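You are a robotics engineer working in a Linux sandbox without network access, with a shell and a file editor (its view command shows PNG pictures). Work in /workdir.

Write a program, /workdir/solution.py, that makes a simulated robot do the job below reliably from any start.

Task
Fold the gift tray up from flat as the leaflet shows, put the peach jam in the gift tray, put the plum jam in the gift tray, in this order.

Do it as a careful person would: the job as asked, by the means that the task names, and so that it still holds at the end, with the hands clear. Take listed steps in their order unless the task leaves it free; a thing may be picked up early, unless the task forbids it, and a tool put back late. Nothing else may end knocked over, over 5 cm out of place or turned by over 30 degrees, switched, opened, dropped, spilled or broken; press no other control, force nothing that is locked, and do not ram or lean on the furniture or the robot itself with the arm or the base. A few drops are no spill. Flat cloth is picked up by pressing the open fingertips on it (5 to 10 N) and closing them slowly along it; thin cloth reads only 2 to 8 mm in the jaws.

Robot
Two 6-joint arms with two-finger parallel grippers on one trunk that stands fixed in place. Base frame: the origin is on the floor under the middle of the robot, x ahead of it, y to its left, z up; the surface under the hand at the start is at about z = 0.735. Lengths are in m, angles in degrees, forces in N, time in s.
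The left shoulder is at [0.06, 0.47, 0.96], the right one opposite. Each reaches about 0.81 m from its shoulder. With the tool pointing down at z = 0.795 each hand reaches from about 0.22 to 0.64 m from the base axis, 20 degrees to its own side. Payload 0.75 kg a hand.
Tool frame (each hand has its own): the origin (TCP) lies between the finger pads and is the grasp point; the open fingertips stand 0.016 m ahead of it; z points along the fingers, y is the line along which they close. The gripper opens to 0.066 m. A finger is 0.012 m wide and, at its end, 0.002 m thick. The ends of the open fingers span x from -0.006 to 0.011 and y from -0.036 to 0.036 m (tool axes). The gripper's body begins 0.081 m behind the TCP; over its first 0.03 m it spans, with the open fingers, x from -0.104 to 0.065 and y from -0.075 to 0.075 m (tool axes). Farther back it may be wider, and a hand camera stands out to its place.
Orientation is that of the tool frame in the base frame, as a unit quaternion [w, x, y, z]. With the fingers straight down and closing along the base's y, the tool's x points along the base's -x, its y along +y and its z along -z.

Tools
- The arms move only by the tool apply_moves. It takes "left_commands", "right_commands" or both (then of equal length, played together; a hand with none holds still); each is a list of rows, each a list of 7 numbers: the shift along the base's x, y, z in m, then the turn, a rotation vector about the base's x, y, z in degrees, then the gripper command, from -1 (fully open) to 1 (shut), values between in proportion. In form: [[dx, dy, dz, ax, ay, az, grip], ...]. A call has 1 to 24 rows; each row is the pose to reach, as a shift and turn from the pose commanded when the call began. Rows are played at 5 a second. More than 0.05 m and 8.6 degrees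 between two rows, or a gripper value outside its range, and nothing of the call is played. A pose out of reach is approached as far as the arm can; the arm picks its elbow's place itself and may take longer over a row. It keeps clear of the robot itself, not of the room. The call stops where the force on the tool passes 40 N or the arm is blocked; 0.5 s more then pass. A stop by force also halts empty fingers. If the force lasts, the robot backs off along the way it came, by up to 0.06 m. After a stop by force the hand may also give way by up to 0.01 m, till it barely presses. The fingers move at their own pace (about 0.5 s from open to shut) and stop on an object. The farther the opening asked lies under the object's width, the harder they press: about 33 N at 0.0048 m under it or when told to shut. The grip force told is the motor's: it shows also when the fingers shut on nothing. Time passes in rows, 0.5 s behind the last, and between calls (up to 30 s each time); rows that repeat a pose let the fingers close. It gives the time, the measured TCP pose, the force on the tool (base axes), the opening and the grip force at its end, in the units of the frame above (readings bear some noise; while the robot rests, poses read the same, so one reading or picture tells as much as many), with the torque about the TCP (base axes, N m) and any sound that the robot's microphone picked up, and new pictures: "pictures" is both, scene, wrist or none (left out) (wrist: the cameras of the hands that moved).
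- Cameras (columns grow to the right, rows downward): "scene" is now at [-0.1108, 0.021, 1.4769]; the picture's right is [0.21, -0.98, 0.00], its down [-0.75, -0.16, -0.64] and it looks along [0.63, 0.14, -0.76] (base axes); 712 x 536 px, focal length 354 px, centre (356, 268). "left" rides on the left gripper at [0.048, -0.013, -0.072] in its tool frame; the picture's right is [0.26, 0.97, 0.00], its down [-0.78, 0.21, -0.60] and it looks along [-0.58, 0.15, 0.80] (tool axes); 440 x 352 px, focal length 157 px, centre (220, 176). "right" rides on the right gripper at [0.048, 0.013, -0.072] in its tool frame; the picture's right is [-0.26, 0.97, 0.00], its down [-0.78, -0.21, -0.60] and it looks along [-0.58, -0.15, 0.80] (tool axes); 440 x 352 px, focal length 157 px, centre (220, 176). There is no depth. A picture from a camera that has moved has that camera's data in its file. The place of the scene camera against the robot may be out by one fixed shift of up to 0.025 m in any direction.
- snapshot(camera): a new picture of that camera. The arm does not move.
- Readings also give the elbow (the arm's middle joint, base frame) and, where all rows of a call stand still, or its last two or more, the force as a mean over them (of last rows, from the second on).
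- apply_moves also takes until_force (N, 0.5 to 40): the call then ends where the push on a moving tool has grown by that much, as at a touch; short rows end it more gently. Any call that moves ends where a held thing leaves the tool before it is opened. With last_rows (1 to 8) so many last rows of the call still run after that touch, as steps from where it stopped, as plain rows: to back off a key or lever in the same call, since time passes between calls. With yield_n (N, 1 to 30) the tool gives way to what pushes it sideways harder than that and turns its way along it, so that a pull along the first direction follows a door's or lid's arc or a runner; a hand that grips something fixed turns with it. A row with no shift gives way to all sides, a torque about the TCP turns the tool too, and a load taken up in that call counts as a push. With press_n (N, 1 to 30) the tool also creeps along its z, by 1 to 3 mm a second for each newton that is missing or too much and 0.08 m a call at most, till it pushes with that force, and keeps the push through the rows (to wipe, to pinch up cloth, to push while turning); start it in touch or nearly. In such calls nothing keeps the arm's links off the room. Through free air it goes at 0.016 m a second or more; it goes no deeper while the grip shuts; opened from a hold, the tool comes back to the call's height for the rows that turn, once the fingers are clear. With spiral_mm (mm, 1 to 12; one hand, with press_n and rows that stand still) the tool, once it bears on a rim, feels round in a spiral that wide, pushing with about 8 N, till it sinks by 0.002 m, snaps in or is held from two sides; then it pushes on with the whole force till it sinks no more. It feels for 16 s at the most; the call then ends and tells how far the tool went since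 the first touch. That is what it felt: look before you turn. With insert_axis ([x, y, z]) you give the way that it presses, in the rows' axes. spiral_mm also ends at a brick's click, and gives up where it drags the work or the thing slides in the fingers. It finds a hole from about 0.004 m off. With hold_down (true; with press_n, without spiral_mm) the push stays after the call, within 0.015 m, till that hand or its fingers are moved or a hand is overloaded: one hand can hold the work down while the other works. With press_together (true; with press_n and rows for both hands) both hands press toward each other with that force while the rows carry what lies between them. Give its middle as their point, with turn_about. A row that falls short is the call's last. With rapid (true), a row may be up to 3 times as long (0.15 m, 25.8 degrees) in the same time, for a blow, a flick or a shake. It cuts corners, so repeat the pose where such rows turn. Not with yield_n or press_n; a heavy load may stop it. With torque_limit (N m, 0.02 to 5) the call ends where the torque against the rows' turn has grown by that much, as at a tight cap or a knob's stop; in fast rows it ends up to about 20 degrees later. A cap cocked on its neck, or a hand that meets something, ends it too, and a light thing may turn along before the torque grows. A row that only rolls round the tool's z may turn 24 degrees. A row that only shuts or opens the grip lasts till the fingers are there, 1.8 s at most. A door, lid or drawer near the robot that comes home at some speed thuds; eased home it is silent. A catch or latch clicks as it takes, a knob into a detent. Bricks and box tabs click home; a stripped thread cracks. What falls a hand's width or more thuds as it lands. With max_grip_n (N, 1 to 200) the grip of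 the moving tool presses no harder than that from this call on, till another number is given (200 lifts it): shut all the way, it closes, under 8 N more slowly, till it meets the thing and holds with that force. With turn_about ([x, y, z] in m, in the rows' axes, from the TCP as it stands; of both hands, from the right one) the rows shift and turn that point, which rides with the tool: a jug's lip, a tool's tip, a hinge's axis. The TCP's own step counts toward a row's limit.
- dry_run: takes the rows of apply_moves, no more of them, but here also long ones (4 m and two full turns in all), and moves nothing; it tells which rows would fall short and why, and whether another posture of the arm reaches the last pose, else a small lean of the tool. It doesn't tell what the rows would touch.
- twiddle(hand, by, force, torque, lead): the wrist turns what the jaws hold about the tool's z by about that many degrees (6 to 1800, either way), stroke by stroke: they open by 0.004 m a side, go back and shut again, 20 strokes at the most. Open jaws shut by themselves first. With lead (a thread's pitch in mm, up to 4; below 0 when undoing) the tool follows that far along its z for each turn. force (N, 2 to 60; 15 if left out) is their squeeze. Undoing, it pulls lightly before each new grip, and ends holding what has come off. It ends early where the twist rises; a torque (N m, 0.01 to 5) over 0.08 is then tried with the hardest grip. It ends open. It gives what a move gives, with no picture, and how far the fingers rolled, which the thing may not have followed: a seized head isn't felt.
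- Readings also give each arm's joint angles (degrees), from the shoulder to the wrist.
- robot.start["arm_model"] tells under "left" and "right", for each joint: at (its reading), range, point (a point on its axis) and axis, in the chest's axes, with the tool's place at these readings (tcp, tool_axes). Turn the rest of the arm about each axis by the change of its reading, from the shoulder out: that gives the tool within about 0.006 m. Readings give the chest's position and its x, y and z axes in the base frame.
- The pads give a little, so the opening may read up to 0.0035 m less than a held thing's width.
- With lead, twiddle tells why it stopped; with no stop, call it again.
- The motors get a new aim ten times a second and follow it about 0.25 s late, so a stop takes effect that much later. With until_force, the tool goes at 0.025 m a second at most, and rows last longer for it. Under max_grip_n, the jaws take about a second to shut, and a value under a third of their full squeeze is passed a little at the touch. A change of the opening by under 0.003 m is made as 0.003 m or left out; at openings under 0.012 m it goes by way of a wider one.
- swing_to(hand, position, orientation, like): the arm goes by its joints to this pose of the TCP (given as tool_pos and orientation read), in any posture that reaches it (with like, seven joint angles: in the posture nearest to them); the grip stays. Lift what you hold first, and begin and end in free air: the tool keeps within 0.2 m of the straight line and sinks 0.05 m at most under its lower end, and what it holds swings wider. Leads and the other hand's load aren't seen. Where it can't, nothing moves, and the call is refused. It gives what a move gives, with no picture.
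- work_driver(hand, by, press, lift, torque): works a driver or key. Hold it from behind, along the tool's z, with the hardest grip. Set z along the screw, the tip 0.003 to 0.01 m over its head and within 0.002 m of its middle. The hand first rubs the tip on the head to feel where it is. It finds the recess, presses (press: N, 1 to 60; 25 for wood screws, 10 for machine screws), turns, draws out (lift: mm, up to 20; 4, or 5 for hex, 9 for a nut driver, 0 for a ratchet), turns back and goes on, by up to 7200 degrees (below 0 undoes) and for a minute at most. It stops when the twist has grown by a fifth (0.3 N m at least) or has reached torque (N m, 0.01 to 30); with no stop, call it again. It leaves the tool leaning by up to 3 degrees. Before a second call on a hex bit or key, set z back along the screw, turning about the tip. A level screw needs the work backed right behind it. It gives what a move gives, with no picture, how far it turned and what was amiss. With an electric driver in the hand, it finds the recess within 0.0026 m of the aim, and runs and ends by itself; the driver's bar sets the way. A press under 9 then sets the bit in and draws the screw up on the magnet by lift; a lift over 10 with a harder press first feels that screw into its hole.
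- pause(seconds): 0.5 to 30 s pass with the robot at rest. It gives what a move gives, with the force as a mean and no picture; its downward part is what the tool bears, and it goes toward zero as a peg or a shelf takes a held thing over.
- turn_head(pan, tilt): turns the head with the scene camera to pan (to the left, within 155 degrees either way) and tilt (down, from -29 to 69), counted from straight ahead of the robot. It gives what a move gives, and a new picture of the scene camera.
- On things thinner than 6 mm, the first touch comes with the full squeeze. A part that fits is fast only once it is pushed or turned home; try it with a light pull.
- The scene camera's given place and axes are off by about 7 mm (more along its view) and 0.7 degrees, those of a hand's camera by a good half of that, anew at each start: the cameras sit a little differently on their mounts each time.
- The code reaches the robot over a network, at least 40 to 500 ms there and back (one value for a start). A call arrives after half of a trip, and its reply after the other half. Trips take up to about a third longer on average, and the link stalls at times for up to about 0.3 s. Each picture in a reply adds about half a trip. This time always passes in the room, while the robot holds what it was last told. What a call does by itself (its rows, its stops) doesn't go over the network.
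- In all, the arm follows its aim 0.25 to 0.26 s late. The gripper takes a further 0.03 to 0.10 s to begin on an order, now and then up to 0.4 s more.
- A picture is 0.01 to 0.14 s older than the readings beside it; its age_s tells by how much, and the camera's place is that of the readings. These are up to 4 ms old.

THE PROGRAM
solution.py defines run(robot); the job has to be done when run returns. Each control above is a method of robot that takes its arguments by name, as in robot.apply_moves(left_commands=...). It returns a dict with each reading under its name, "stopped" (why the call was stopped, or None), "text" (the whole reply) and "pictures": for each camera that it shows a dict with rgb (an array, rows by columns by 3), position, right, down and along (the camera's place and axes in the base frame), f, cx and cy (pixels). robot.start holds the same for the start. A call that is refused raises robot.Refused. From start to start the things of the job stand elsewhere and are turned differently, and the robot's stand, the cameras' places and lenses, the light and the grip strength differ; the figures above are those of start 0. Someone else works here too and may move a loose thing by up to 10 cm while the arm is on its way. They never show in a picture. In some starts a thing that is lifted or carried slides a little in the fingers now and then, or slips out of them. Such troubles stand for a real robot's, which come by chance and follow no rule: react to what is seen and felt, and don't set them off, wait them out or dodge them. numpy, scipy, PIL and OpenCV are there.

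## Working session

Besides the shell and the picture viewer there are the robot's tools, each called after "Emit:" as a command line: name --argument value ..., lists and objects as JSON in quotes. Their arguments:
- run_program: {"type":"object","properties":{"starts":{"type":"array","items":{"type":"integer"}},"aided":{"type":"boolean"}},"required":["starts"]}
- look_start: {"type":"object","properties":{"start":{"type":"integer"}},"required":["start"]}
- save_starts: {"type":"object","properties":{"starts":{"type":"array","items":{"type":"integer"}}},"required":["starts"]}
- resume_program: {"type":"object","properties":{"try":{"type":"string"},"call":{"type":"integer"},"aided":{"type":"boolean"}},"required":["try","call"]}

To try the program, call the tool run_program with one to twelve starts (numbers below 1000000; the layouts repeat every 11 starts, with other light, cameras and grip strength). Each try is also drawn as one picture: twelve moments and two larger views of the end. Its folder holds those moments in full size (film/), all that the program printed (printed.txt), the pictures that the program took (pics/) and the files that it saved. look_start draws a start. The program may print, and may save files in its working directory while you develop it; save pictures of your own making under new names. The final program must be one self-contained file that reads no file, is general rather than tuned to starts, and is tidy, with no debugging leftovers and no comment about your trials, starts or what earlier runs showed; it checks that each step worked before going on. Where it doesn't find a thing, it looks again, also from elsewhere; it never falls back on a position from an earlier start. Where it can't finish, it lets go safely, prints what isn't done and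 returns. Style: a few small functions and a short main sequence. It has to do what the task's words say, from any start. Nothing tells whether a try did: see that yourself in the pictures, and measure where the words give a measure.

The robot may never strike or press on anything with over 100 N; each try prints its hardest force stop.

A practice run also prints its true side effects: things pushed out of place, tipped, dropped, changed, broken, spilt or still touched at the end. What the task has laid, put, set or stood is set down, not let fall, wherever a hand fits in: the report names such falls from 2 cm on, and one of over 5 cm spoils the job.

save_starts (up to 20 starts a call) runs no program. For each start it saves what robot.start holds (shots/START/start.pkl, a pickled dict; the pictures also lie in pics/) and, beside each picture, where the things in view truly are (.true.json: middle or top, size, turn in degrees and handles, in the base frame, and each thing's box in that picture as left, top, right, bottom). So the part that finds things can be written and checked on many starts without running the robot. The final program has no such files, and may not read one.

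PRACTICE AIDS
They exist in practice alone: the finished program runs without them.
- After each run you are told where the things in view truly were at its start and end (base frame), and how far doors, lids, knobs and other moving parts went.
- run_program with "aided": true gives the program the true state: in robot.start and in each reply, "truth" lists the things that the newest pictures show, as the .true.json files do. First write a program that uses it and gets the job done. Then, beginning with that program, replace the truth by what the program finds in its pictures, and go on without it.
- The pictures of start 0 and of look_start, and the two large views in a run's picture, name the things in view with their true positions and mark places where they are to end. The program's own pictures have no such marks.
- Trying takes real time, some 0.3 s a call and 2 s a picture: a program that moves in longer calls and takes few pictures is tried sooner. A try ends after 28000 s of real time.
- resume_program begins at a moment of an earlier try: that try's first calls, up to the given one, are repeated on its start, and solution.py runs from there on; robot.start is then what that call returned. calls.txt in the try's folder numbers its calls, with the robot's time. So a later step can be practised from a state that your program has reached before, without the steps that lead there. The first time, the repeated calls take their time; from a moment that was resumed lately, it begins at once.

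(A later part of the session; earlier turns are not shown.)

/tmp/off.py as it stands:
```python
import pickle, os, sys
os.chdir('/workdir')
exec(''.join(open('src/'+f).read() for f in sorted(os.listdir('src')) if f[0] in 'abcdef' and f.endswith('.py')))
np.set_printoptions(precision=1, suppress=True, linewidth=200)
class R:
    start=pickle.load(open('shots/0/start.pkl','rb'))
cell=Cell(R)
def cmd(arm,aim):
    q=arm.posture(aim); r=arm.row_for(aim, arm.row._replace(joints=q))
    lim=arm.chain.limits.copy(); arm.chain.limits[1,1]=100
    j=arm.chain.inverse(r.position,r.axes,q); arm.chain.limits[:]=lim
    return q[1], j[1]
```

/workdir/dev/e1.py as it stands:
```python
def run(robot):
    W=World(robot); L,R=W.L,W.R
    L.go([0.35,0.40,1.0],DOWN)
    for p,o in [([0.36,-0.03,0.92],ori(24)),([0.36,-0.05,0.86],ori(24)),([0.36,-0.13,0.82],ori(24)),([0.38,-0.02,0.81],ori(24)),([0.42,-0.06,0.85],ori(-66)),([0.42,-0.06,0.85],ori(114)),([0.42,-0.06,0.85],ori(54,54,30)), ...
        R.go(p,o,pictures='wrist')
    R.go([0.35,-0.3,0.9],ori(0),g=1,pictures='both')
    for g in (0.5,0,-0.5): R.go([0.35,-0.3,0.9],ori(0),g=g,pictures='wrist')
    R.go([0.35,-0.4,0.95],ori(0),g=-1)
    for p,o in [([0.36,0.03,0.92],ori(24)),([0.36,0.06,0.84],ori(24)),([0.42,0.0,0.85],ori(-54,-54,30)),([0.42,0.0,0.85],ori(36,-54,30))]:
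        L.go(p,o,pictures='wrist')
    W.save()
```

```bash
cd /workdir; cat src/a_arm.py src/c_cell.py
```

```text
"""Fold the gift tray up from flat, then put the peach jam and the plum jam in it.

Lengths in the base frame are in m, those on the tray and between the jaws in mm; angles are in degrees.
"""
import re
from contextlib import suppress
from typing import NamedTuple

import cv2
import numpy as np
from numpy.linalg import norm
from scipy import ndimage
from scipy.optimize import least_squares
from scipy.spatial.transform import Rotation

TABLE = 0.735
UP = np.array([0.0, 0.0, 1.0])
DOWN = np.diag([-1.0, 1.0, -1.0])


class Trouble(Exception):
    """A step cannot go on as planned."""


# ---------------------------------------------------------------- geometry

def vec(*numbers):
    return np.array(numbers, float)


def wrap(angle, period=360):
    return (angle + period / 2) % period - period / 2


def cos_sin(angle):
    return np.cos(np.radians(angle)), np.sin(np.radians(angle))


def heading(angle):
    return vec(*cos_sin(angle), 0)


def bearing(direction):
    return np.degrees(np.arctan2(direction[1], direction[0]))


def turned(rotation_vector):
    return Rotation.from_rotvec(rotation_vector, degrees=True).as_matrix()


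def turn_between(old, new):
    return Rotation.from_matrix(new @ old.T).as_rotvec(degrees=True)


def hand_axes(look, toward=0.0, tilt=0.0):
    """A hand that points down, its camera facing heading `look`, its fingers tilted toward heading `toward`."""
    return turned(heading(toward - 90) * tilt) @ turned(UP * look) @ DOWN


# ---------------------------------------------------------------- arms

TIP = vec(0.003, 0, 0.016)                     # between the fingertips, in the tool frame
JOINTS = [0, 1, 3, 4, 5, 6]                    # the entries of a joint reading that move
SOFTNESS = vec(0.12, 0.17, 0.17, 1, 0.5, 1)    # degrees that each joint gives per N m
OPEN, SHUT = 66, 0


class Aim(NamedTuple):
    """Where the fingertips are to be, and with what force they are to push there."""
    tip: np.ndarray
    axes: np.ndarray
    jaws: float
    push: np.ndarray = vec(0, 0, 0)
    resting: bool = False

    def by(self, shift):
        return self._replace(tip=self.tip + shift, push=vec(0, 0, 0), resting=False)

    def raised(self, mm):
        return self.by(UP * mm / 1000)

    def opened(self, jaws):
        return self._replace(jaws=jaws)

    def pushing(self, force):
        return self._replace(push=force)

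    def leaning(self, newtons):
        return self._replace(push=-UP * newtons, resting=True)


class Row(NamedTuple):
    """An aim, the joints' angles and last directions there, and the pose that the motors are told for it."""
    aim: Aim
    joints: np.ndarray
    drift: np.ndarray
    position: np.ndarray
    axes: np.ndarray


class Chain:
    """The kinematics of one arm."""

    def __init__(self, model, chest):
        self.zero, self.limits, self.axes, points = (np.array(model[k])[JOINTS] for k in ("at", "range", "axis", "point"))
        self.points, self.tcp = points + chest, np.add(model["tcp"], chest)
        self.tool = Rotation.from_matrix(np.transpose(model["tool_axes"])).as_matrix()

    def forward(self, joints):
        """The tool's place, its axes and the Jacobian."""
        axes, shift, lines = np.eye(3), np.zeros(3), []
        for axis, point, step in zip(self.axes, self.points, turned(self.axes * (joints - self.zero)[:, None])):
            lines.append((axes @ axis, axes @ point + shift))
            axes, shift = axes @ step, shift + axes @ (point - step @ point)
        place, (spin, pivot) = axes @ self.tcp + shift, np.swapaxes(lines, 0, 1)
        return place, axes @ self.tool, np.c_[np.cross(spin, place - pivot), spin].T

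    def inverse(self, place, axes, joints):
        for _ in range(100):
            at, at_axes, jacobian = self.forward(joints)
            miss = np.r_[place - at, np.radians(turn_between(at_axes, axes))]
            if abs(miss).max() < 1e-5:
                break
            step = np.degrees(np.linalg.solve(jacobian.T @ jacobian + 1e-5 * np.eye(6), jacobian.T @ miss))
            joints = np.clip(joints + step * min(1, 15 / abs(step).max()), *self.limits.T)
        if norm(miss) > 0.002:
            raise Trouble("a pose is out of reach")
        return joints


class Arm:
    """One arm, steered by its fingertips, with allowance for the joints' offsets, friction and softness."""

    def __init__(self, cell, name):
        self.cell, self.name, self.sign = cell, name, 1 if name == "left" else -1
        self.chain = Chain(cell.now["arm_model"][name], cell.now["chest position"])
        self.shoulder = self.chain.points[1]
        self.learnt = np.zeros((2, 6))
        self.row, self.in_step = self.row_here(OPEN), False

    @property
    def aim(self):
        return self.row.aim

    @property
    def offsets(self):
        return self.cell.belief.mean[CAMERA[self.name]]

    def read(self, what):
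        return self.cell.now[f"{self.name}_{what}"]

    def width(self):
        return 1000 * self.read("gripper_width")

    def read_pose(self):
        return np.array(self.read("tool_pos")), Rotation.from_quat(np.roll(self.read("orientation"), -1)).as_matrix()

    def read_joints(self):
        return self.chain.inverse(*self.read_pose(), np.array(self.read("joint angles"))[JOINTS])

    def aim_of(self, joints, jaws):
        place, axes, _ = self.chain.forward(joints)
        return Aim(place + axes @ TIP, axes, jaws)

    def row_here(self, jaws):
        joints = self.read_joints() + self.offsets
        return Row(self.aim_of(joints, jaws), joints, np.zeros(6), *self.read_pose())

    def correct(self, change):
        """Take up a change in the estimate of the joints' offsets."""
        joints = self.row.joints + change
        tip, axes = self.aim_of(joints, SHUT)[:2]
        self.row = self.row._replace(joints=joints, aim=self.aim._replace(tip=tip, axes=axes))

    def posture(self, aim):
        """The joint angles for an aim, elbow up."""
        outward = bearing(aim.tip - 0.2 * aim.axes[:, 2] - self.shoulder)
        guess = vec(-self.sign * outward, 40, 80, 0, 60, wrap(self.sign * (bearing(-aim.axes[:, 0]) - outward)))
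        return self.chain.inverse(aim.tip - aim.axes @ TIP, aim.axes, guess)

    def row_for(self, aim, last):
        joints = self.chain.inverse(aim.tip - aim.axes @ TIP, aim.axes, last.joints)
        drift = vec(0, 1, 0, 0, 0, 0) if aim.resting else np.clip(last.drift + 10 * (joints - last.joints), -1, 1)
        jacobian = self.chain.forward(joints)[2]
        rising = vec(-0.16, 0.25, 0.05, -0.2, -0.3, -0.2) + self.learnt[0]
        falling = vec(0.16, -0.5 - 6 * jacobian[2, 1], 0.95, 0.18, 0.22, 0.2) + self.learnt[1]
        lag = (rising * (1 + drift) + falling * (1 - drift)) / 2
        give = SOFTNESS * (jacobian.T @ np.r_[aim.push, np.cross(aim.axes @ TIP, aim.push)])
        return Row(aim, joints, drift, *self.chain.forward(joints - self.offsets - lag + give)[:2])

    def plan(self, aims, step):
        """For each aim, the rows that lead to it in a straight line."""
        row, legs = self.row, []
        for aim in aims:
            start, rows = row.aim, []
            shift, turn, push = aim.tip - start.tip, turn_between(start.axes, aim.axes), aim.push - start.push
            count = int(max(norm(shift) / step, norm(turn) / max(5, 250 * step), norm(push) / 6) + 0.999) or 1
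            for t in np.arange(1, count + 1) / count:
                last, row = row, self.row_for(aim._replace(
                    tip=start.tip + t * shift, axes=turned(t * turn) @ start.axes, push=start.push + t * push), row)
                jump, twist = row.position - last.position, turn_between(last.axes, row.axes)
                if norm(jump) > 0.048 or norm(twist) > 8.4:
                    rows.append(row._replace(position=last.position + jump / 2, axes=turned(twist / 2) @ last.axes))
                rows.append(row)
            legs.append(rows)
        return legs

    def commands(self, rows):
        return [np.r_[row.position - self.row.position, turn_between(self.row.axes, row.axes),
                      1 - row.aim.jaws / 33].tolist() for row in rows]

    def swing(self, row):
        """Tell the motors a row's pose outright; later rows count from it."""
        orientation = np.roll(Rotation.from_matrix(row.axes).as_quat(), 1)
        self.cell.call("swing_to", hand=self.name, position=row.position.tolist(), orientation=orientation.tolist(),
                       like=np.insert(row.joints, 2, 0).tolist())
        self.row, self.in_step = row, True

    def start_over(self):
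        """The robot has changed the pose that the motors are told; count from the measured one for now."""
        self.row, self.in_step = self.row_here(self.aim.jaws), False

    def astray(self):
        return norm(self.row_here(SHUT).aim.tip - self.aim.tip) > 0.02

    def move(self, *aims, step=0.02, **options):
        self.cell.play({self: aims}, step, **options)

    def fly(self, *aims, step=0.02, **options):
        """Move through free air, and learn from the miss how far the joints lag."""
        self.move(*aims, step=step, **options)
        miss = self.read_joints() + self.offsets - self.row.joints
        if self.in_step and abs(miss).max() < 2:
            gain = vec(0.2, 0.4, 0.4, 0.15, 0.15, 0.15) * [self.row.drift > 0.99, self.row.drift < -0.99]
            self.learnt += gain * miss.clip(-0.6, 0.6)

    def brace(self, force):
        """Push on what the fingertips rest on, and make up for what the force reading falls short."""
        self.move(*[self.aim.pushing(force)] * 2)
        self.move(*[self.aim.pushing(force + np.clip(force + self.read("wrist_force"), -7, 7))] * 2)

    def travel(self, aim, height=0.125, **options):
        """Go to an aim over everything on the table."""
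        start, end = (a.by(UP * max(0, TABLE + height - a.tip[2])) for a in (self.aim, aim))
        first, last = self.row.joints, self.posture(end)
        count = int(abs(last - first).max() / 30) + 1
        between = [aim._replace(tip=start.tip + t * (end.tip - start.tip), axes=self.chain.forward(first + t * (last - first))[1])
                   for t in np.arange(1, count) / count]
        if not self.in_step:
            self.move(start, **options)
            self.swing(self.row)
        self.fly(start, *between, end, aim, step=0.03, **options)

    def parked(self):
        return Aim(self.shoulder + vec(0.3, -0.05 * self.sign, 0.02), hand_axes(0), OPEN)


# ---------------------------------------------------------------- the robot

HEAD_POSES = (8, 52), (-18, 52), (32, 48), (8, 64)


class Cell:
    """The robot's latest readings, its arms, and what it believes about the tray."""

    def __init__(self, robot):
        self.robot, self.now, self.belief = robot, robot.start, Belief()
        self.left, self.right = self.arms = Arm(self, "left"), Arm(self, "right")
        self.mounts, self.jars, self.head, self.clicks = {}, {}, None, 0
        self.creased = set()                   # the long walls that have been folded far enough to stay up
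        self.tries = dict.fromkeys(END, 5)     # how often each end may still be pressed till its tabs click
        self.setbacks = 0                      # how often in a row a folding step has broken off

    def other(self, arm):
        return self.right if arm is self.left else self.left

    def call(self, name, **arguments):
        try:
            reply = getattr(self.robot, name)(**arguments)
        except self.robot.Refused as refusal:
            raise Trouble(str(refusal)) from None
        if "left_tool_pos" in reply:
            self.now = reply
        self.clicks += reply["text"].count("click")
        return reply

    def play(self, aims, step=0.02, carrying=False, **options):
        """Lead one arm, or both in step, through their aims."""
        rows = {arm: [] for arm in aims}
        for legs in zip(*(arm.plan(way, step) for arm, way in aims.items())):
            for arm, leg in zip(aims, legs):
                rows[arm] += leg + leg[-1:] * (max(map(len, legs)) - len(leg))
        while any(rows.values()):
            reply = self.call("apply_moves", **{f"{arm.name}_commands": arm.commands(rows[arm][:24]) for arm in rows}, **options)
            stop = reply["stopped"] or ("out of reach" in reply["text"] and "a pose is out of reach")
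            where = re.search(r"stopped in row (\d+)", reply["text"])
            played = int(where[1]) if where else 24
            for arm in rows:
                arm.row = rows[arm][:played][-1]
                del rows[arm][:played - bool(stop)]
            if any(arm.aim.resting and arm.astray() for arm in self.arms if arm not in rows):
                stop = "the hand that held the tray down has backed off"
            if stop:
                self.take_stop(stop, harmless="left the tool" in stop and not carrying)

    def take_stop(self, stop, harmless):
        planned = [arm.row for arm in self.arms]
        for arm in self.arms:
            arm.start_over()
        if not harmless:
            raise Trouble(stop)
        for arm, row in zip(self.arms, planned):
            arm.swing(row)

    def wait(self, seconds):
        self.call("pause", seconds=seconds)

    def let_go(self):
        """Free both hands and draw them back along their fingers, the one that holds the work down last."""
        for arm in sorted(self.arms, key=lambda arm: arm.aim.resting):
            if arm.aim.tip[2] < TABLE + 0.12:
                free = arm.aim.raised(0).opened(max(arm.aim.jaws, min(OPEN, arm.width() + 20) * (arm.width() > 1)))
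                arm.move(free, free, free.by(-0.04 * free.axes[:, 2]), free.by(0.04 * (UP - free.axes[:, 2])), max_grip_n=200)

    def park(self):
        for arm in self.arms:
            if norm(arm.aim.tip - arm.parked().tip) > 0.03:
                arm.travel(arm.parked())

    def turn_head(self, pose):
        if pose != self.head:
            self.call("turn_head", pan=pose[0], tilt=pose[1])
            self.belief.loosen(CAMERA["scene"], [0.002] * 3 + [0.3] * 3)
            self.head = pose

    def view(self, arm=None):
        """A new picture from an arm's camera, or from the scene camera."""
        name = arm.name if arm else "scene"
        view = self.call("snapshot", camera=name)["pictures"][name]
        if arm:
            if name not in self.mounts:
                self.mounts[name] = find_mount(view, arm)
            place, axes = arm.read_pose()
            view = displaced(view, np.r_[axes @ self.mounts[name][:3], axes @ self.mounts[name][3:]])
            view.update(tcp=place, jacobian=arm.chain.forward(arm.read_joints())[2])
        distance = norm(view["position"] - vec(*self.belief.mean[:2], TABLE)) if arm else 0.9
        return dict(view, name=name, pixel_area=(100 * distance / view["f"]) ** 2, **colour_maps(view["rgb"]))

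    def learn(self, method, *views):
        """Run one of the belief's methods, and pass on to the arms what it tells of their offsets."""
        before = [arm.offsets.copy() for arm in self.arms]
        worked = method(*views)
        for arm, offsets in zip(self.arms, before):
            arm.correct(arm.offsets - offsets)
        return worked

    def without_jars(self, view):
        camera, rgb = corrected(view, self.belief.mean), view["rgb"].copy()
        for top in self.jars.values():
            rgb[jar_mask(camera, top, -0.006, JAR_HEIGHT + 0.006, JAR_RADIUS + 0.008)] = 0
        return dict(view, rgb=rgb, **colour_maps(rgb))

    def look(self, *arms):
        """Look at the tray with the scene camera and these arms' cameras."""
        self.belief.loosen(POSE, (0.004, 0.004, 1.6))
        for arm in arms:
            self.belief.loosen(CAMERA[arm.name], [0.1] * 3 + [0.4] * 3)
        if not self.learn(self.belief.update, [self.without_jars(self.view(arm)) for arm in (None, *arms)]):
            raise Trouble("the tray is not as expected")

    def find_tray(self):
        self.park()
        for pose in HEAD_POSES:
            self.turn_head(pose)
            if self.learn(self.belief.search, self.without_jars(self.view())):
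                return
            self.belief.doubt_creases()
        raise Trouble("the tray is not to be seen")
```

```bash
cd /workdir; cat src/e_jar.py src/f_main.py src/z_dev.py; cat b.sh sum.sh v.sh tr.sh /tmp/sub.py /tmp/xh.py
```

```text
# ---------------------------------------------------------------- the jars

JAR_RADIUS, JAR_HEIGHT, BOARD = 0.025, 0.071, 0.012
GRIP_DEPTH = 0.032                     # how far under the lid's top the fingertips go
SPOTS = {"peach": 38, "plum": -38}     # mm along the tray


def jar_maps(view):
    """Where a picture shows gold lid, either jam, white label or nothing clear, judged against the table's colour."""
    logs = np.log(cv2.GaussianBlur(view["rgb"].astype("f4"), (0, 0), 0.7) + 6)
    places = back_project(view, pixel_grid(view), TABLE)
    wood = (abs(places[..., :2] - (0.45, 0.05)) < (0.22, 0.35)).all(-1) & (view["vote"] < 0)
    if wood.sum() < 200:
        raise Trouble("the table is not in view")
    red, green, blue = np.moveaxis(logs - np.median(logs[wood], 0), 2, 0)
    warm, yellow = red - green, green - blue
    glare = view["rgb"][..., 1] > 248
    lid = (0.35 * yellow - warm > 0.095) & (yellow > -0.2) & (green > -1.5) | glare & (view["rgb"][..., 2] < 232)
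    return dict(lid=lid, peach=(warm > 0.07) & (warm < 0.65) & (yellow > 0.22) & (green > -1.3) & ~lid,
                plum=(warm > 0.03) & (warm + yellow < -0.12) & (green < -0.6),
                label=(warm < -0.08) & (yellow < -0.2) & (green > -0.6), unclear=(red < -1.3) | glare)


def jar_mask(view, top, upper, lower, radius=JAR_RADIUS):
    """The pixels of a standing jar between two depths under its top."""
    ring = np.array([top + radius * heading(angle) for angle in range(0, 360, 15)])
    points, mask = np.r_[ring - upper * UP, ring - lower * UP], np.zeros(view["vote"].shape, "u1")
    if ((points - view["position"]) @ view["along"]).min() > 0.01:
        cv2.fillConvexPoly(mask, cv2.convexHull(np.round(project(view, points) * 16).astype("i4")), 1, shift=4)
    return mask.view(bool)


def spot_jar(view, kind, rise=0):
    """The middle of the lid of that standing jar in a picture, or None; its height is fitted in steps of `rise`."""
    maps = jar_maps(view)
    lid_vote = np.where(maps["lid"], 1, np.where(maps["unclear"], 0, -1))
    body_vote = np.where(maps[kind] | maps["label"], 1, np.where(maps["unclear"] | maps["lid"], 0, -1))

    def parts(top):
        return jar_mask(view, top, 0, 0), jar_mask(view, top, 0.012, 0.05) & ~jar_mask(view, top, 0, 0.012)

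    def score(top):
        lid, body = parts(top)
        return lid_vote[lid].sum() + 0.5 * body_vote[body].sum()

    labels, count = ndimage.label(ndimage.binary_opening(maps["lid"]))
    found = []
    for middle in ndimage.center_of_mass(labels > 0, labels, range(1, count + 1)):
        top = back_project(view, np.array(middle[::-1]), TABLE + BOARD / 2 + JAR_HEIGHT)
        if (abs(top[:2] - (0.47, 0.05)) < (0.28, 0.45)).all() and maps["lid"][parts(top)[0]].sum() > 0.3 * parts(top)[0].sum() > 0:
            top = climb(score, top, vec(0.004, 0.004, 0))
            if rise:
                ray = (top - view["position"]) / (top - view["position"])[2]
                frame = np.c_[np.eye(3)[:, :2], ray]
                top = top + frame @ climb(lambda x: score(top + frame @ x), np.zeros(3), vec(0.002, 0.002, rise))
            lid, body = parts(top)
            own, other = (maps[name][body].sum() for name in sorted(SPOTS, key=kind.__ne__))
            if maps["lid"][lid].mean() > 0.55 and own > max(other, 0.07 * body.sum()):
                found.append((maps["lid"][lid].mean() + own / body.sum(), *top))
    return np.array(max(found)[1:]) if found else None


def jar_aim(arm, top, above=0):
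    """The fingers round a jar, tilted away from the shoulder to reach far."""
    outward = bearing(top - arm.shoulder)
    return Aim(top + 0.004 * heading(outward) - GRIP_DEPTH * UP, hand_axes(outward, outward, 20), OPEN).raised(above)


def note_jars(cell, arm=None):
    view = corrected(cell.view(arm), cell.belief.mean)
    cell.jars.update({kind: top for kind in SPOTS if (top := spot_jar(view, kind)) is not None})


def find_jar(cell, kind):
    """Look for a jar with the scene camera, and failing that with the hand's camera from above."""
    cell.park()
    cell.jars.pop(kind, None)
    for pose in HEAD_POSES:
        if kind not in cell.jars:
            cell.turn_head(pose)
            note_jars(cell)
    for place in (0.45, 0.3), (0.4, 0.1), (0.55, 0.2), (0.35, -0.05):
        if kind not in cell.jars:
            cell.left.travel(jar_aim(cell.left, vec(*place, TABLE + 0.23)))
            note_jars(cell, cell.left)
    if kind not in cell.jars:
        raise Trouble(f"the {kind} jam is not to be seen")
    cell.find_tray()
    return cell.jars[kind]


def in_tray(cell, top):
    x, y, yaw = cell.belief.mean[POSE]
    return (abs((top - vec(x, y, 0)) @ turned(UP * yaw))[:2] < (0.07, 0.04)).all()


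def pick_jar(cell, kind, top):
    arm = cell.left
    for _ in range(4):
        arm.travel(jar_aim(arm, top, 65).by(-0.02 * heading(bearing(top - arm.shoulder))))
        before, top = top, spot_jar(corrected(cell.view(arm), cell.belief.mean), kind, 0.004)
        if top is None:
            raise Trouble(f"the {kind} jam is gone")
        if norm(top - before) < 0.015:
            break
    arm.fly(jar_aim(arm, top, 50), jar_aim(arm, top))
    arm.move(*[arm.aim.opened(SHUT)] * 3, max_grip_n=200)
    if not holds_jar(arm):
        raise Trouble(f"the {kind} jam was missed")


def holds_jar(arm):
    return arm.aim.jaws == SHUT and arm.width() > 35


def set_down(arm, aim):
    """Lower the held jar till it stands, and let go of it."""
    aim = aim.opened(SHUT)
    arm.move(aim.raised(15), carrying=True)
    arm.move(aim, aim.raised(-2).leaning(0), aim.raised(-2).leaning(3), step=0.005, carrying=True)
    arm.move(*[arm.aim.opened(64)] * 3)
    arm.move(aim.raised(20).opened(64), aim.raised(70).opened(64))


def pack_jar(cell, kind):
    arm = cell.left
    top = find_jar(cell, kind)
    if not in_tray(cell, top):
        pick_jar(cell, kind, top)
        grip = arm.aim

        def spot(above):
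            x, y, yaw = cell.belief.mean[POSE]
            return jar_aim(arm, vec(x, y, TABLE + CARD + JAR_HEIGHT) + SPOTS[kind] / 1000 * heading(yaw), above).opened(SHUT)

        try:
            arm.travel(spot(72), height=0.135, carrying=True)
            cell.jars[kind] = arm.aim.tip + GRIP_DEPTH * UP
            cell.look(arm)
            arm.move(spot(70), carrying=True)
            set_down(arm, spot(0))
        finally:
            if holds_jar(arm):
                arm.travel(grip.raised(40), height=0.135, carrying=True)
                set_down(arm, grip)
        if not in_tray(cell, find_jar(cell, kind)):
            raise Trouble(f"the {kind} jam is not in the tray")


# ---------------------------------------------------------------- the job

def attempt(cell, task, *arguments):
    """Do a task, beginning anew with the hands clear after any trouble."""
    for _ in range(15):
        try:
            task(cell, *arguments)
            return True
        except Trouble as trouble:
            print("Beginning anew:", trouble)
            with suppress(Trouble):
                cell.let_go()
    return False


def run(robot):
    cell = Cell(robot)
    for arm in cell.arms:
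        arm.swing(arm.row_for(arm.parked(), arm.row._replace(joints=arm.posture(arm.parked()))))
    job = [("fold the gift tray", fold_tray),
           ("put the peach jam in the tray", pack_jar, "peach"),
           ("put the plum jam in the tray", pack_jar, "plum")]
    while job and attempt(cell, *job[0][1:]):
        job.pop(0)
    with suppress(Trouble):
        cell.park()
    print("Not done: " + "; ".join(step[0] for step in job) if job else "All done.")


# ======================= DEV ONLY =======================
import pickle as _pk, time as _time, sys as _sys
from PIL import Image as _Im
np.set_printoptions(precision=3, suppress=True, linewidth=200)
_N = [0]; _T = {}; _OFF = [np.zeros(3)]
_NAMES = ['back wall','front wall','right back ear','right front ear','left back ear','left front ear','right outer wall','right wall top','right inner wall','left outer wall','left wall top','left inner wall']
_SHORT = 'w+ w- e++ e+- e-+ e-- o+ t+ i+ o- t- i-'.split()
def _log(*a):
    with open('dbg.txt', 'a') as f: print(*a, file=f)
def _truth(cell):
    g = _T.get('gift tray')
    if not g: return None
    yaw = g['yaw']; a = np.array([_T.get('gift tray ' + n, {}).get('now', 0) for n in _NAMES], float)
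    if abs(wrap(yaw - cell.belief.mean[2])) > 90: a = a[[1,0,5,4,3,2,9,10,11,6,7,8]]; yaw += 180
    return np.r_[g['centre'][:2], cell.belief.mean[2] + wrap(yaw - cell.belief.mean[2]), a]
def _fmt(s):
    if s is None: return ''
    return '(%.0f %.0f %.0f) ' % (s[0]*1000, s[1]*1000, s[2]) + ' '.join('%s%.0f' % (n + ':', a) for n, a in zip(_SHORT, s[3:15]) if abs(a) > 1.5)
def _dump(cell):
    d = {k: v for k, v in cell.__dict__.items() if k not in ('robot', 'now', 'left', 'right', 'arms', 'belief')}
    arms = [dict({k: v for k, v in a.__dict__.items() if k not in ('cell', 'chain', 'row')}, row=(tuple(a.row.aim),) + tuple(a.row[1:]), chain=a.chain.__dict__) for a in cell.arms]
    _pk.dump((d, cell.belief.__dict__, arms, _T), open('state%03d.pkl' % _N[0], 'wb'))
def _load(robot, path):
    d, b, arms, T = _pk.load(open(path, 'rb')); _N[0] = int(path[-7:-4]); _T.update(T)
    cell = Cell.__new__(Cell); cell.__dict__.update(d); cell.robot, cell.now = robot, robot.start
    cell.belief = Belief(); cell.belief.__dict__.update(b); out = []
    for a in arms:
        arm = Arm.__new__(Arm); arm.__dict__.update(a); arm.cell = cell; arm.chain = Chain.__new__(Chain); arm.chain.__dict__.update(a['chain'])
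        arm.row = Row(Aim(*a['row'][0]), *a['row'][1:]); out.append(arm)
    cell.left, cell.right = cell.arms = tuple(out)
    return cell
_call0 = Cell.call; _HEARD = []
def _call(cell, name, **k):
    _dump(cell)
    try: r = _call0(cell, name, **k)
    except Trouble as t: _log('REFUSED', name, t); raise
    _N[0] += 1
    if _N[0] > 750: raise RuntimeError('call cap')
    for t in r.get('truth') or []: _T[t['name']] = t
    extra = [l[:160] for l in r['text'].split('\n') if name in ('apply_moves', 'swing_to', 'pause') and not l.startswith(('left_', 'right_', 'clock', 'chest', 'head pan', 'left joints', 'right joints', 'stops so far'))]
    if extra: _log('  #%d !!' % _N[0], *extra)
    return r
Cell.call = _call
_play0 = Cell.play
def _play(cell, aims, *a, **k):
    try: _play0(cell, aims, *a, **k)
    finally:
        f = _sys._getframe(1)
        while f.f_code.co_name in ('move', 'fly', 'travel', 'wrapped'): f = f.f_back
        m = cell.belief.mean; Y = turned(UP * m[2]).T
        for arm in aims:
            tip = arm.aim_of(arm.read_joints() + arm.offsets, 0).tip
            _log('  #%d %s %s' % (_N[0], arm.name[0], f.f_code.co_name), np.round(1000 * Y @ (arm.aim.tip - vec(m[0], m[1], TABLE))).astype(int), 'd', np.round(1000 * Y @ (tip - arm.aim.tip)).astype(int),
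                 'F%.0f' % norm(arm.read('wrist_force')), 'w%.1f' % arm.width(), ('hold %s' % np.round(Y @ cell.other(arm).read('wrist_force')).astype(int)) if len(aims) == 1 and cell.other(arm).aim.resting else '', '|', _fmt(_truth(cell)))
Cell.play = _play
def _overlay(view, est, name):
    cam = corrected(view, est); im = cv2.resize(view['rgb'], None, fx=2, fy=2, interpolation=cv2.INTER_CUBIC)
    for o, a, b, n, shape in panels(est):
        P = o + (shape[:, :1] * a + shape[:, 1:] * b) / 1000
        if ((P - cam['position']) @ cam['along']).min() > 0.012: cv2.polylines(im, [np.round(((project(cam, P) + .5) * 2 - .5) * 16).astype('i4')], True, (0, 255, 255), 1, cv2.LINE_AA, 4)
    _Im.fromarray(im).save(name, quality=85)
_fine0 = Belief.fine_fit; _CELL = []
def _fine(b, views, prior, est):
    t0 = _time.time(); mean, cov, pts = _fine0(b, views, prior, est); cell = _CELL[0]
    _pk.dump((dict(b.__dict__), [{k: v for k, v in w.items() if k not in ('redness', 'ratio', 'lit', 'vote')} for w in views], _truth(cell)), open('look%03d.pkl' % _N[0], 'wb'))
    _log(' LOOK #%d %s pts %d agr %.2f' % (_N[0], ''.join(v['name'][0] for v in views), pts, agreement(views, mean)), _fmt(mean), np.round(mean[18:21], 1), np.round(mean[24:27], 1))
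    _log(' TRUE', _fmt(_truth(cell)))
    for v in views: _overlay(v, mean, 'o%03d_%s.jpg' % (_N[0], v['name']))
    return mean, cov, pts
Belief.fine_fit = _fine
_init0 = Cell.__init__
def _init(cell, robot):
    _init0(cell, robot); _CELL[:] = [cell]
    for t in robot.start.get('truth') or []: _T[t['name']] = t
Cell.__init__ = _init
def _trace(name):
    f = globals()[name]
    def wrapped(*a, **k):
        _log('STEP #%d' % _N[0], name, *[x.name if isinstance(x, Arm) else x for x in a[1:] if isinstance(x, (Arm, str, int))])
        try: return f(*a, **k)
        except Trouble as t: _log('TROUBLE #%d' % _N[0], name, t); raise
    globals()[name] = wrapped
for _n in 'shove_blank carry_tray fold_wall fold_ears fold_end fold_tray pack_jar'.split():
    if _n in globals(): _trace(_n)
def _resume(robot, path):
    cell = _load(robot, path); _CELL[:] = [cell]; return cell
_spot0 = spot_jar
def spot_jar(view, kind, rise=0):
    t = _spot0(view, kind, rise); g = _T.get(kind + ' jam', {})
    _Im.fromarray(view['rgb']).save('j%03d_%s.png' % (_N[0], view['name']))
    _pk.dump(({k: v for k, v in view.items() if k not in ('redness', 'ratio', 'lit', 'vote')}, kind, rise, dict(_T)), open('jar%03d_%s.pkl' % (_N[0], kind), 'wb'))
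    _log(' JAR #%d' % _N[0], kind, view['name'], None if t is None else np.round(t * 1000).astype(int), 'true', g.get('centre'), 'tilt', g.get('tilt'))
    return t
#!/bin/bash
# b.sh final | b.sh [extra dev file]
cd /workdir/src
if [ "$1" = final ]; then cat [a-f]_*.py > ../solution.py; else cat [a-f]_*.py z_dev.py "$@" > ../solution.py; fi
python3 -m py_compile ../solution.py && rm -rf ../__pycache__
#!/bin/bash
# sum.sh prefix: one line of key numbers per run
python3 - "$@" <<'PY'
import sys,glob,re
for p in sys.argv[1:]:
  for d in sorted(glob.glob('/workdir/runs/%s*'%p)):
    L=open(d+'/dbg.txt').read().split('\n'); out=[]
    def g(l,*k): return ' '.join((re.search(re.escape(x)+r':-?\d+',l) or [x+':0'])[0] for x in k)
    for i,l in enumerate(L):
        if re.search(r'overfold_wall \[ *25 +-?1[01]\d +80',l): out.append(g(l,'w-','e--') if ' r ' in l else g(l,'w+','e++'))
        if re.search(r'roll_flap \[ *-?82',l): out.append('roll '+g(l,'w+',*(('t-','i-') if ' l ' in l else ('t+','i+'))))
        if 'click' in l: out.append('CLICK@'+L[i+1].split()[2])
        if l.startswith('STEP') and re.search('shove|carry|ears',l): out.append(l.split()[2][:5].replace('fold_','ears'))
        if l.startswith('TROUBLE') and 'fold_tray' not in l: out.append('!!'+l.split()[1]+':'+next(x for x in L[i-1::-1] if re.match(r'  #\d+ [lr] ',x)).split()[2]+':'+' '.join(l.split()[3:10]))
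    print(d.split('/')[-1],'|'.join(out))
PY
#!/bin/bash
# v.sh [run prefix or ""] [grep]: the log of a run; without a pattern only steps, looks and events
d=$(ls -d /workdir/runs/${1}* | tail -1); echo $d; cd $d
sed -E 's/ +/ /g; s/\[ /[/g; s/ \]/]/g' dbg.txt | grep -E "${2:-STEP|LOOK|TRUE|TROUBLE|!!|REFUSED|JAR}" | cut -c1-${W:-170}; tail -1 calls.txt; tail -4 printed.txt | cut -c1-200
#!/bin/bash
# tr.sh run [lines before] [max]: what led up to each trouble
W=400 /workdir/v.sh $1 "." | sed -E 's/ \[[-0-9. ]+\] \[[-0-9. ]+\]$//; s/ \(the readings.*//; s/: the force on the tool passed its limit at//; s/ e\+\+:.*e--:[-0-9]+//' | grep -v -E "^ TRUE|TROUBLE #[0-9]+ fold_tray" | grep -B${2:-4} -m${3:-4} TROUBLE | cut -c1-140
def sub(p,a,b):
    p='/workdir/src/'+p; s=open(p).read(); assert s.count(a)==1,(p,a,s.count(a)); open(p,'w').write(s.replace(a,b))
def _pic(cell, name, tag):
    _Im.fromarray(cell.call('snapshot', camera=name)['pictures'][name]['rgb']).save('x_%s_%s.png' % (tag, name))
def _say(cell, arm, tag):
    Y = turned(UP * cell.belief.mean[2]).T
    tip = arm.aim_of(arm.read_joints() + arm.offsets, 0).tip
    _log(' X', tag, 'tip', np.round(1000 * Y @ (tip - vec(*cell.belief.mean[:2], TABLE)), 1), 'F', np.round(Y @ arm.read('wrist_force')), 'hold', np.round(Y @ cell.other(arm).read('wrist_force')), _fmt(_truth(cell)))
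```

```bash
cd /workdir; W=220 ./v.sh 089_start106 "." | sed -E 's/ \[[-0-9. ]+\] \[[-0-9. ]+\]$//' | sed -n '/#12[0-9]/,/#23[0-9]/p' | grep -E "STEP|LOOK|TRUE|TROUBLE|!!|fold_ear " | cut -c1-200 | head -90
```

```text
 LOOK #120 sl pts 205 agr 0.93 (412 -95 -2) w+:92 w-:83 e++:-36 e+-:-39 e-+:-38 e--:-40
 TRUE (410 -94 -2) w+:94 w-:80 e++:-38 e+-:-34 e-+:-38 e--:-35
STEP #121 carry_tray
 LOOK #125 sr pts 284 agr 0.94 (411 -96 -2) w+:96 w-:81 e++:-39 e+-:-39 e-+:-41 e--:-40
 TRUE (409 -94 -2) w+:94 w-:80 e++:-38 e+-:-34 e-+:-38 e--:-35
 LOOK #132 sr pts 280 agr 0.91 (350 -97 -90) w+:95 w-:81 e++:-39 e+-:-38 e-+:-40 e--:-39
 TRUE (347 -95 -90) w+:94 w-:90 e++:-38 e+-:-34 e-+:-38 e--:-35
STEP #132 fold_ears right
 LOOK #137 srl pts 516 agr 0.92 (350 -96 -90) w+:94 w-:82 e++:-38 e+-:-38 e-+:-39 e--:-38
 TRUE (347 -95 -90) w+:94 w-:90 e++:-38 e+-:-34 e-+:-38 e--:-35
 #140 r fold_ear [130 -99 30] d [0 0 0] F10 w0.0 hold [-2 -3 16] | (348 -96 -90) w+:88 w-:80 e++:-38 e+-:-33 e-+:-38 e--:-35
 #141 !! stopped in row 3 (right hand): the force on the tool passed its limit at 40 N (the readings are from after the stop); the commanded pose is now the measured one
 #141 r fold_ear [134 -87 21] d [0 0 0] F12 w0.0 | (352 -94 -90) w+:88 w-:84 e++:-38 e+-:-17 e-+:-38 e--:-40
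TROUBLE #141 fold_ears stopped in row 3 (right hand): the force on the tool passed its limit at 40 N (the readings are from after the stop); the commanded pose is now the measured one
TROUBLE #141 fold_tray stopped in row 3 (right hand): the force on the tool passed its limit at 40 N (the readings are from after the stop); the commanded pose is now the measured one
STEP #143 fold_tray
 LOOK #150 s pts 239 agr 0.96 (355 -96 -90) w+:94 w-:80 e++:-38 e+-:80 e-+:-39 e--:-38
 TRUE (352 -94 -90) w+:88 w-:84 e++:-38 e+-:-17 e-+:-38 e--:-40
STEP #150 fold_ears right
 LOOK #155 srl pts 474 agr 0.95 (355 -96 -90) w+:94 w-:80 e++:-38 e+-:-17 e-+:-39 e--:-38
 TRUE (352 -94 -90) w+:88 w-:84 e++:-38 e+-:-17 e-+:-38 e--:-40
 #158 r fold_ear [130 -99 30] d [0 2 0] F4 w0.0 hold [-2 0 11] | (357 -93 -92) w+:87 w-:84 e++:-38 e+-:-17 e-+:-38 e--:-39
 #159 r fold_ear [64 -25 25] d [-1 0 0] F11 w0.0 hold [-3 0 12] | (357 -93 -92) w+:87 w-:85 e++:-38 e+-:138 e-+:-38 e--:-39
 #161 r fold_ear [113 -23 75] d [1 -1 0] F8 w0.0 hold [0 1 11] | (357 -93 -92) w+:87 w-:84 e++:-38 e+-:80 e-+:-38 e--:-39
 #162 r fold_ear [130 98 30] d [1 -4 -2] F4 w0.0 hold [0 1 12] | (357 -93 -92) w+:87 w-:84 e++:-37 e+-:80 e-+:-38 e--:-39
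 #163 r fold_ear [64 25 25] d [0 0 -2] F12 w0.0 hold [0 1 12] | (357 -93 -92) w+:86 w-:84 e++:146 e+-:80 e-+:-38 e--:-39
 #165 r fold_ear [113 23 75] d [0 1 -1] F7 w0.0 hold [-1 1 12] | (357 -93 -92) w+:83 w-:84 e++:85 e+-:80 e-+:-38 e--:-39
 LOOK #169 slr pts 561 agr 0.96 (357 -94 -92) w+:83 w-:84 e++:84 e+-:82 e-+:-38 e--:-38
 TRUE (356 -92 -92) w+:83 w-:84 e++:85 e+-:80 e-+:-38 e--:-39
STEP #169 fold_ears left
 LOOK #174 slr pts 441 agr 0.93 (358 -94 -92) w+:84 w-:84 e++:86 e+-:83 e-+:-38 e--:-38
 TRUE (356 -92 -92) w+:83 w-:84 e++:85 e+-:80 e-+:-38 e--:-39
 #177 l fold_ear [-130 -98 30] d [-1 -2 3] F15 w0.0 hold [-1 -1 13] | (357 -91 -92) w+:83 w-:81 e++:85 e+-:80 e-+:-38 e--:-39
 #178 !! stopped in row 5 (left hand): the force on the tool passed its limit at 40 N (the readings are from after the stop); the commanded pose is now the measured one
 #178 l fold_ear [-126 -68 38] d [0 0 0] F6 w0.0 | (369 -104 -91) w+:83 w-:82 e++:85 e+-:79 e-+:-38 e--:-17
TROUBLE #178 fold_ears stopped in row 5 (left hand): the force on the tool passed its limit at 40 N (the readings are from after the stop); the commanded pose is now the measured one
TROUBLE #178 fold_tray stopped in row 5 (left hand): the force on the tool passed its limit at 40 N (the readings are from after the stop); the commanded pose is now the measured one
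STEP #180 fold_tray
 LOOK #187 s pts 261 agr 0.94 (371 -105 -91) w+:84 w-:84 e++:85 e+-:83 e-+:-38 e--:80
 TRUE (369 -103 -91) w+:83 w-:82 e++:85 e+-:79 e-+:-38 e--:-17
STEP #187 carry_tray
 LOOK #191 sr pts 310 agr 0.95 (371 -105 -91) w+:84 w-:81 e++:85 e+-:83 e-+:-38 e--:80
 TRUE (369 -103 -91) w+:83 w-:82 e++:85 e+-:79 e-+:-38 e--:-17
 LOOK #198 sr pts 265 agr 0.91 (345 -99 -90) w+:83 w-:81 e++:85 e+-:83 e-+:-38 e--:80
 TRUE (343 -97 -90) w+:83 w-:90 e++:85 e+-:79 e-+:-37 e--:-17
STEP #198 fold_ears left
 LOOK #203 slr pts 364 agr 0.92 (345 -99 -90) w+:83 w-:81 e++:86 e+-:83 e-+:-38 e--:80
 TRUE (343 -97 -90) w+:83 w-:90 e++:85 e+-:79 e-+:-37 e--:-17
 #206 l fold_ear [-130 98 30] d [0 -1 3] F11 w0.0 hold [0 -1 14] | (343 -96 -90) w+:80 w-:88 e++:85 e+-:79 e-+:-36 e--:-17
 #207 l fold_ear [-64 25 25] d [-2 -3 -4] F15 w0.0 hold [2 1 14] | (346 -97 -92) w+:80 w-:88 e++:84 e+-:79 e-+:133 e--:-17
 #209 l fold_ear [-113 23 75] d [-1 -1 4] F6 w0.0 hold [2 0 14] | (346 -97 -92) w+:80 w-:88 e++:84 e+-:79 e-+:77 e--:-17
 LOOK #213 slr pts 397 agr 0.96 (347 -99 -92) w+:82 w-:82 e++:85 e+-:83 e-+:80 e--:80
 TRUE (345 -97 -92) w+:80 w-:88 e++:84 e+-:79 e-+:77 e--:-17
STEP #213 fold_end left
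 LOOK #218 slr pts 401 agr 0.94 (348 -100 -92) w+:81 w-:83 e++:85 e+-:83 e-+:81 e--:80
 TRUE (345 -97 -92) w+:80 w-:88 e++:84 e+-:79 e-+:77 e--:-17
```

```bash
cd /workdir; cat /tmp/lk.py; cat /tmp/e1.py; ls runs | tail -40 | tr '\n' ' '; nproc; df -h /workdir | tail -1
```

```text
exec(open('/tmp/off.py').read())
import glob
def load(p):
    b,views,truth=pickle.load(open(p,'rb')); B=Belief(); B.__dict__.update(b)
    views=[dict(v,**colour_maps(v['rgb'])) for v in views]
    return B,views,truth
exec(open('/tmp/lk.py').read())
import time
old=Belief.rough_fit
def new(self, views):
    spread = np.sqrt(np.diag(self.cov))
    steps = np.where(spread > self.FINE, np.minimum(spread, 4 * self.FINE), 0)
    prior, estimate = self.mean.copy(), self.mean.copy()
    for _ in range(2 if self.unsure else 1):
        for entries, others in self.unsure.items():
            entries=list(entries)
            guesses = np.tile(estimate, (len(others) + 1, 1))
            guesses[:, entries] = np.r_[[self.mean[entries]], np.reshape(others, (len(others), -1))]
            best = np.argmax([overlap(views, guess) for guess in guesses] + 3 * np.eye(len(guesses))[0])
            estimate = guesses[best]; prior[entries] = estimate[entries]
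        estimate = climb(lambda x: overlap(views, x) - 0.3 * np.square((x - prior) / spread).sum(), estimate, steps)
    return prior, estimate
files=[f for r in sys.argv[1:] for f in sorted(glob.glob('runs/%s*/look*.pkl'%r))]
res={'old':[], 'new':[]}
for f in files:
    out=[]
    for name,fn in (('old',old),('new',new)):
        B,views,truth=load(f)
        if not B.unsure or truth is None or len(views)<2: break
        Belief.rough_fit=fn; before=B.mean.copy(); t=time.time(); ok=B.update(views); t=time.time()-t
        ent=[e for k in pickle.load(open(f,'rb'))[0]['unsure'] for e in k]
        err=(B.mean[:15]-truth)[ent]; res[name].append((abs(err).max(),t)); out.append((name,ok,abs(err).max(),ent[abs(err).argmax()]))
    if out and max(o[2] for o in out)>14: print(f[5:],out,flush=True)
for k,v in res.items(): v=np.array(v); print(k,len(v),(v[:,0]>14).sum(),np.median(v[:,0]),v[:,1].mean())
078_start3 078_start4 079_start4 079_start5 079_start6 079_start7 079_start8 080_start4 080_start5 080_start6 080_start7 081_start10 081_start11 081_start12 081_start16 081_start17 081_start9 082_start101 082_start102 082_start103 082_start104 082_start105 082_start106 082_start107 082_start16 083_start102 084_start107 085_start107 086_start101 086_start102 086_start105 086_start107 087_start107 088_start101 088_start102 088_start107 089_start102 089_start106 089_start108 089_start109 2
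/dev/vda        252G  8.4G   73G  11% /
```

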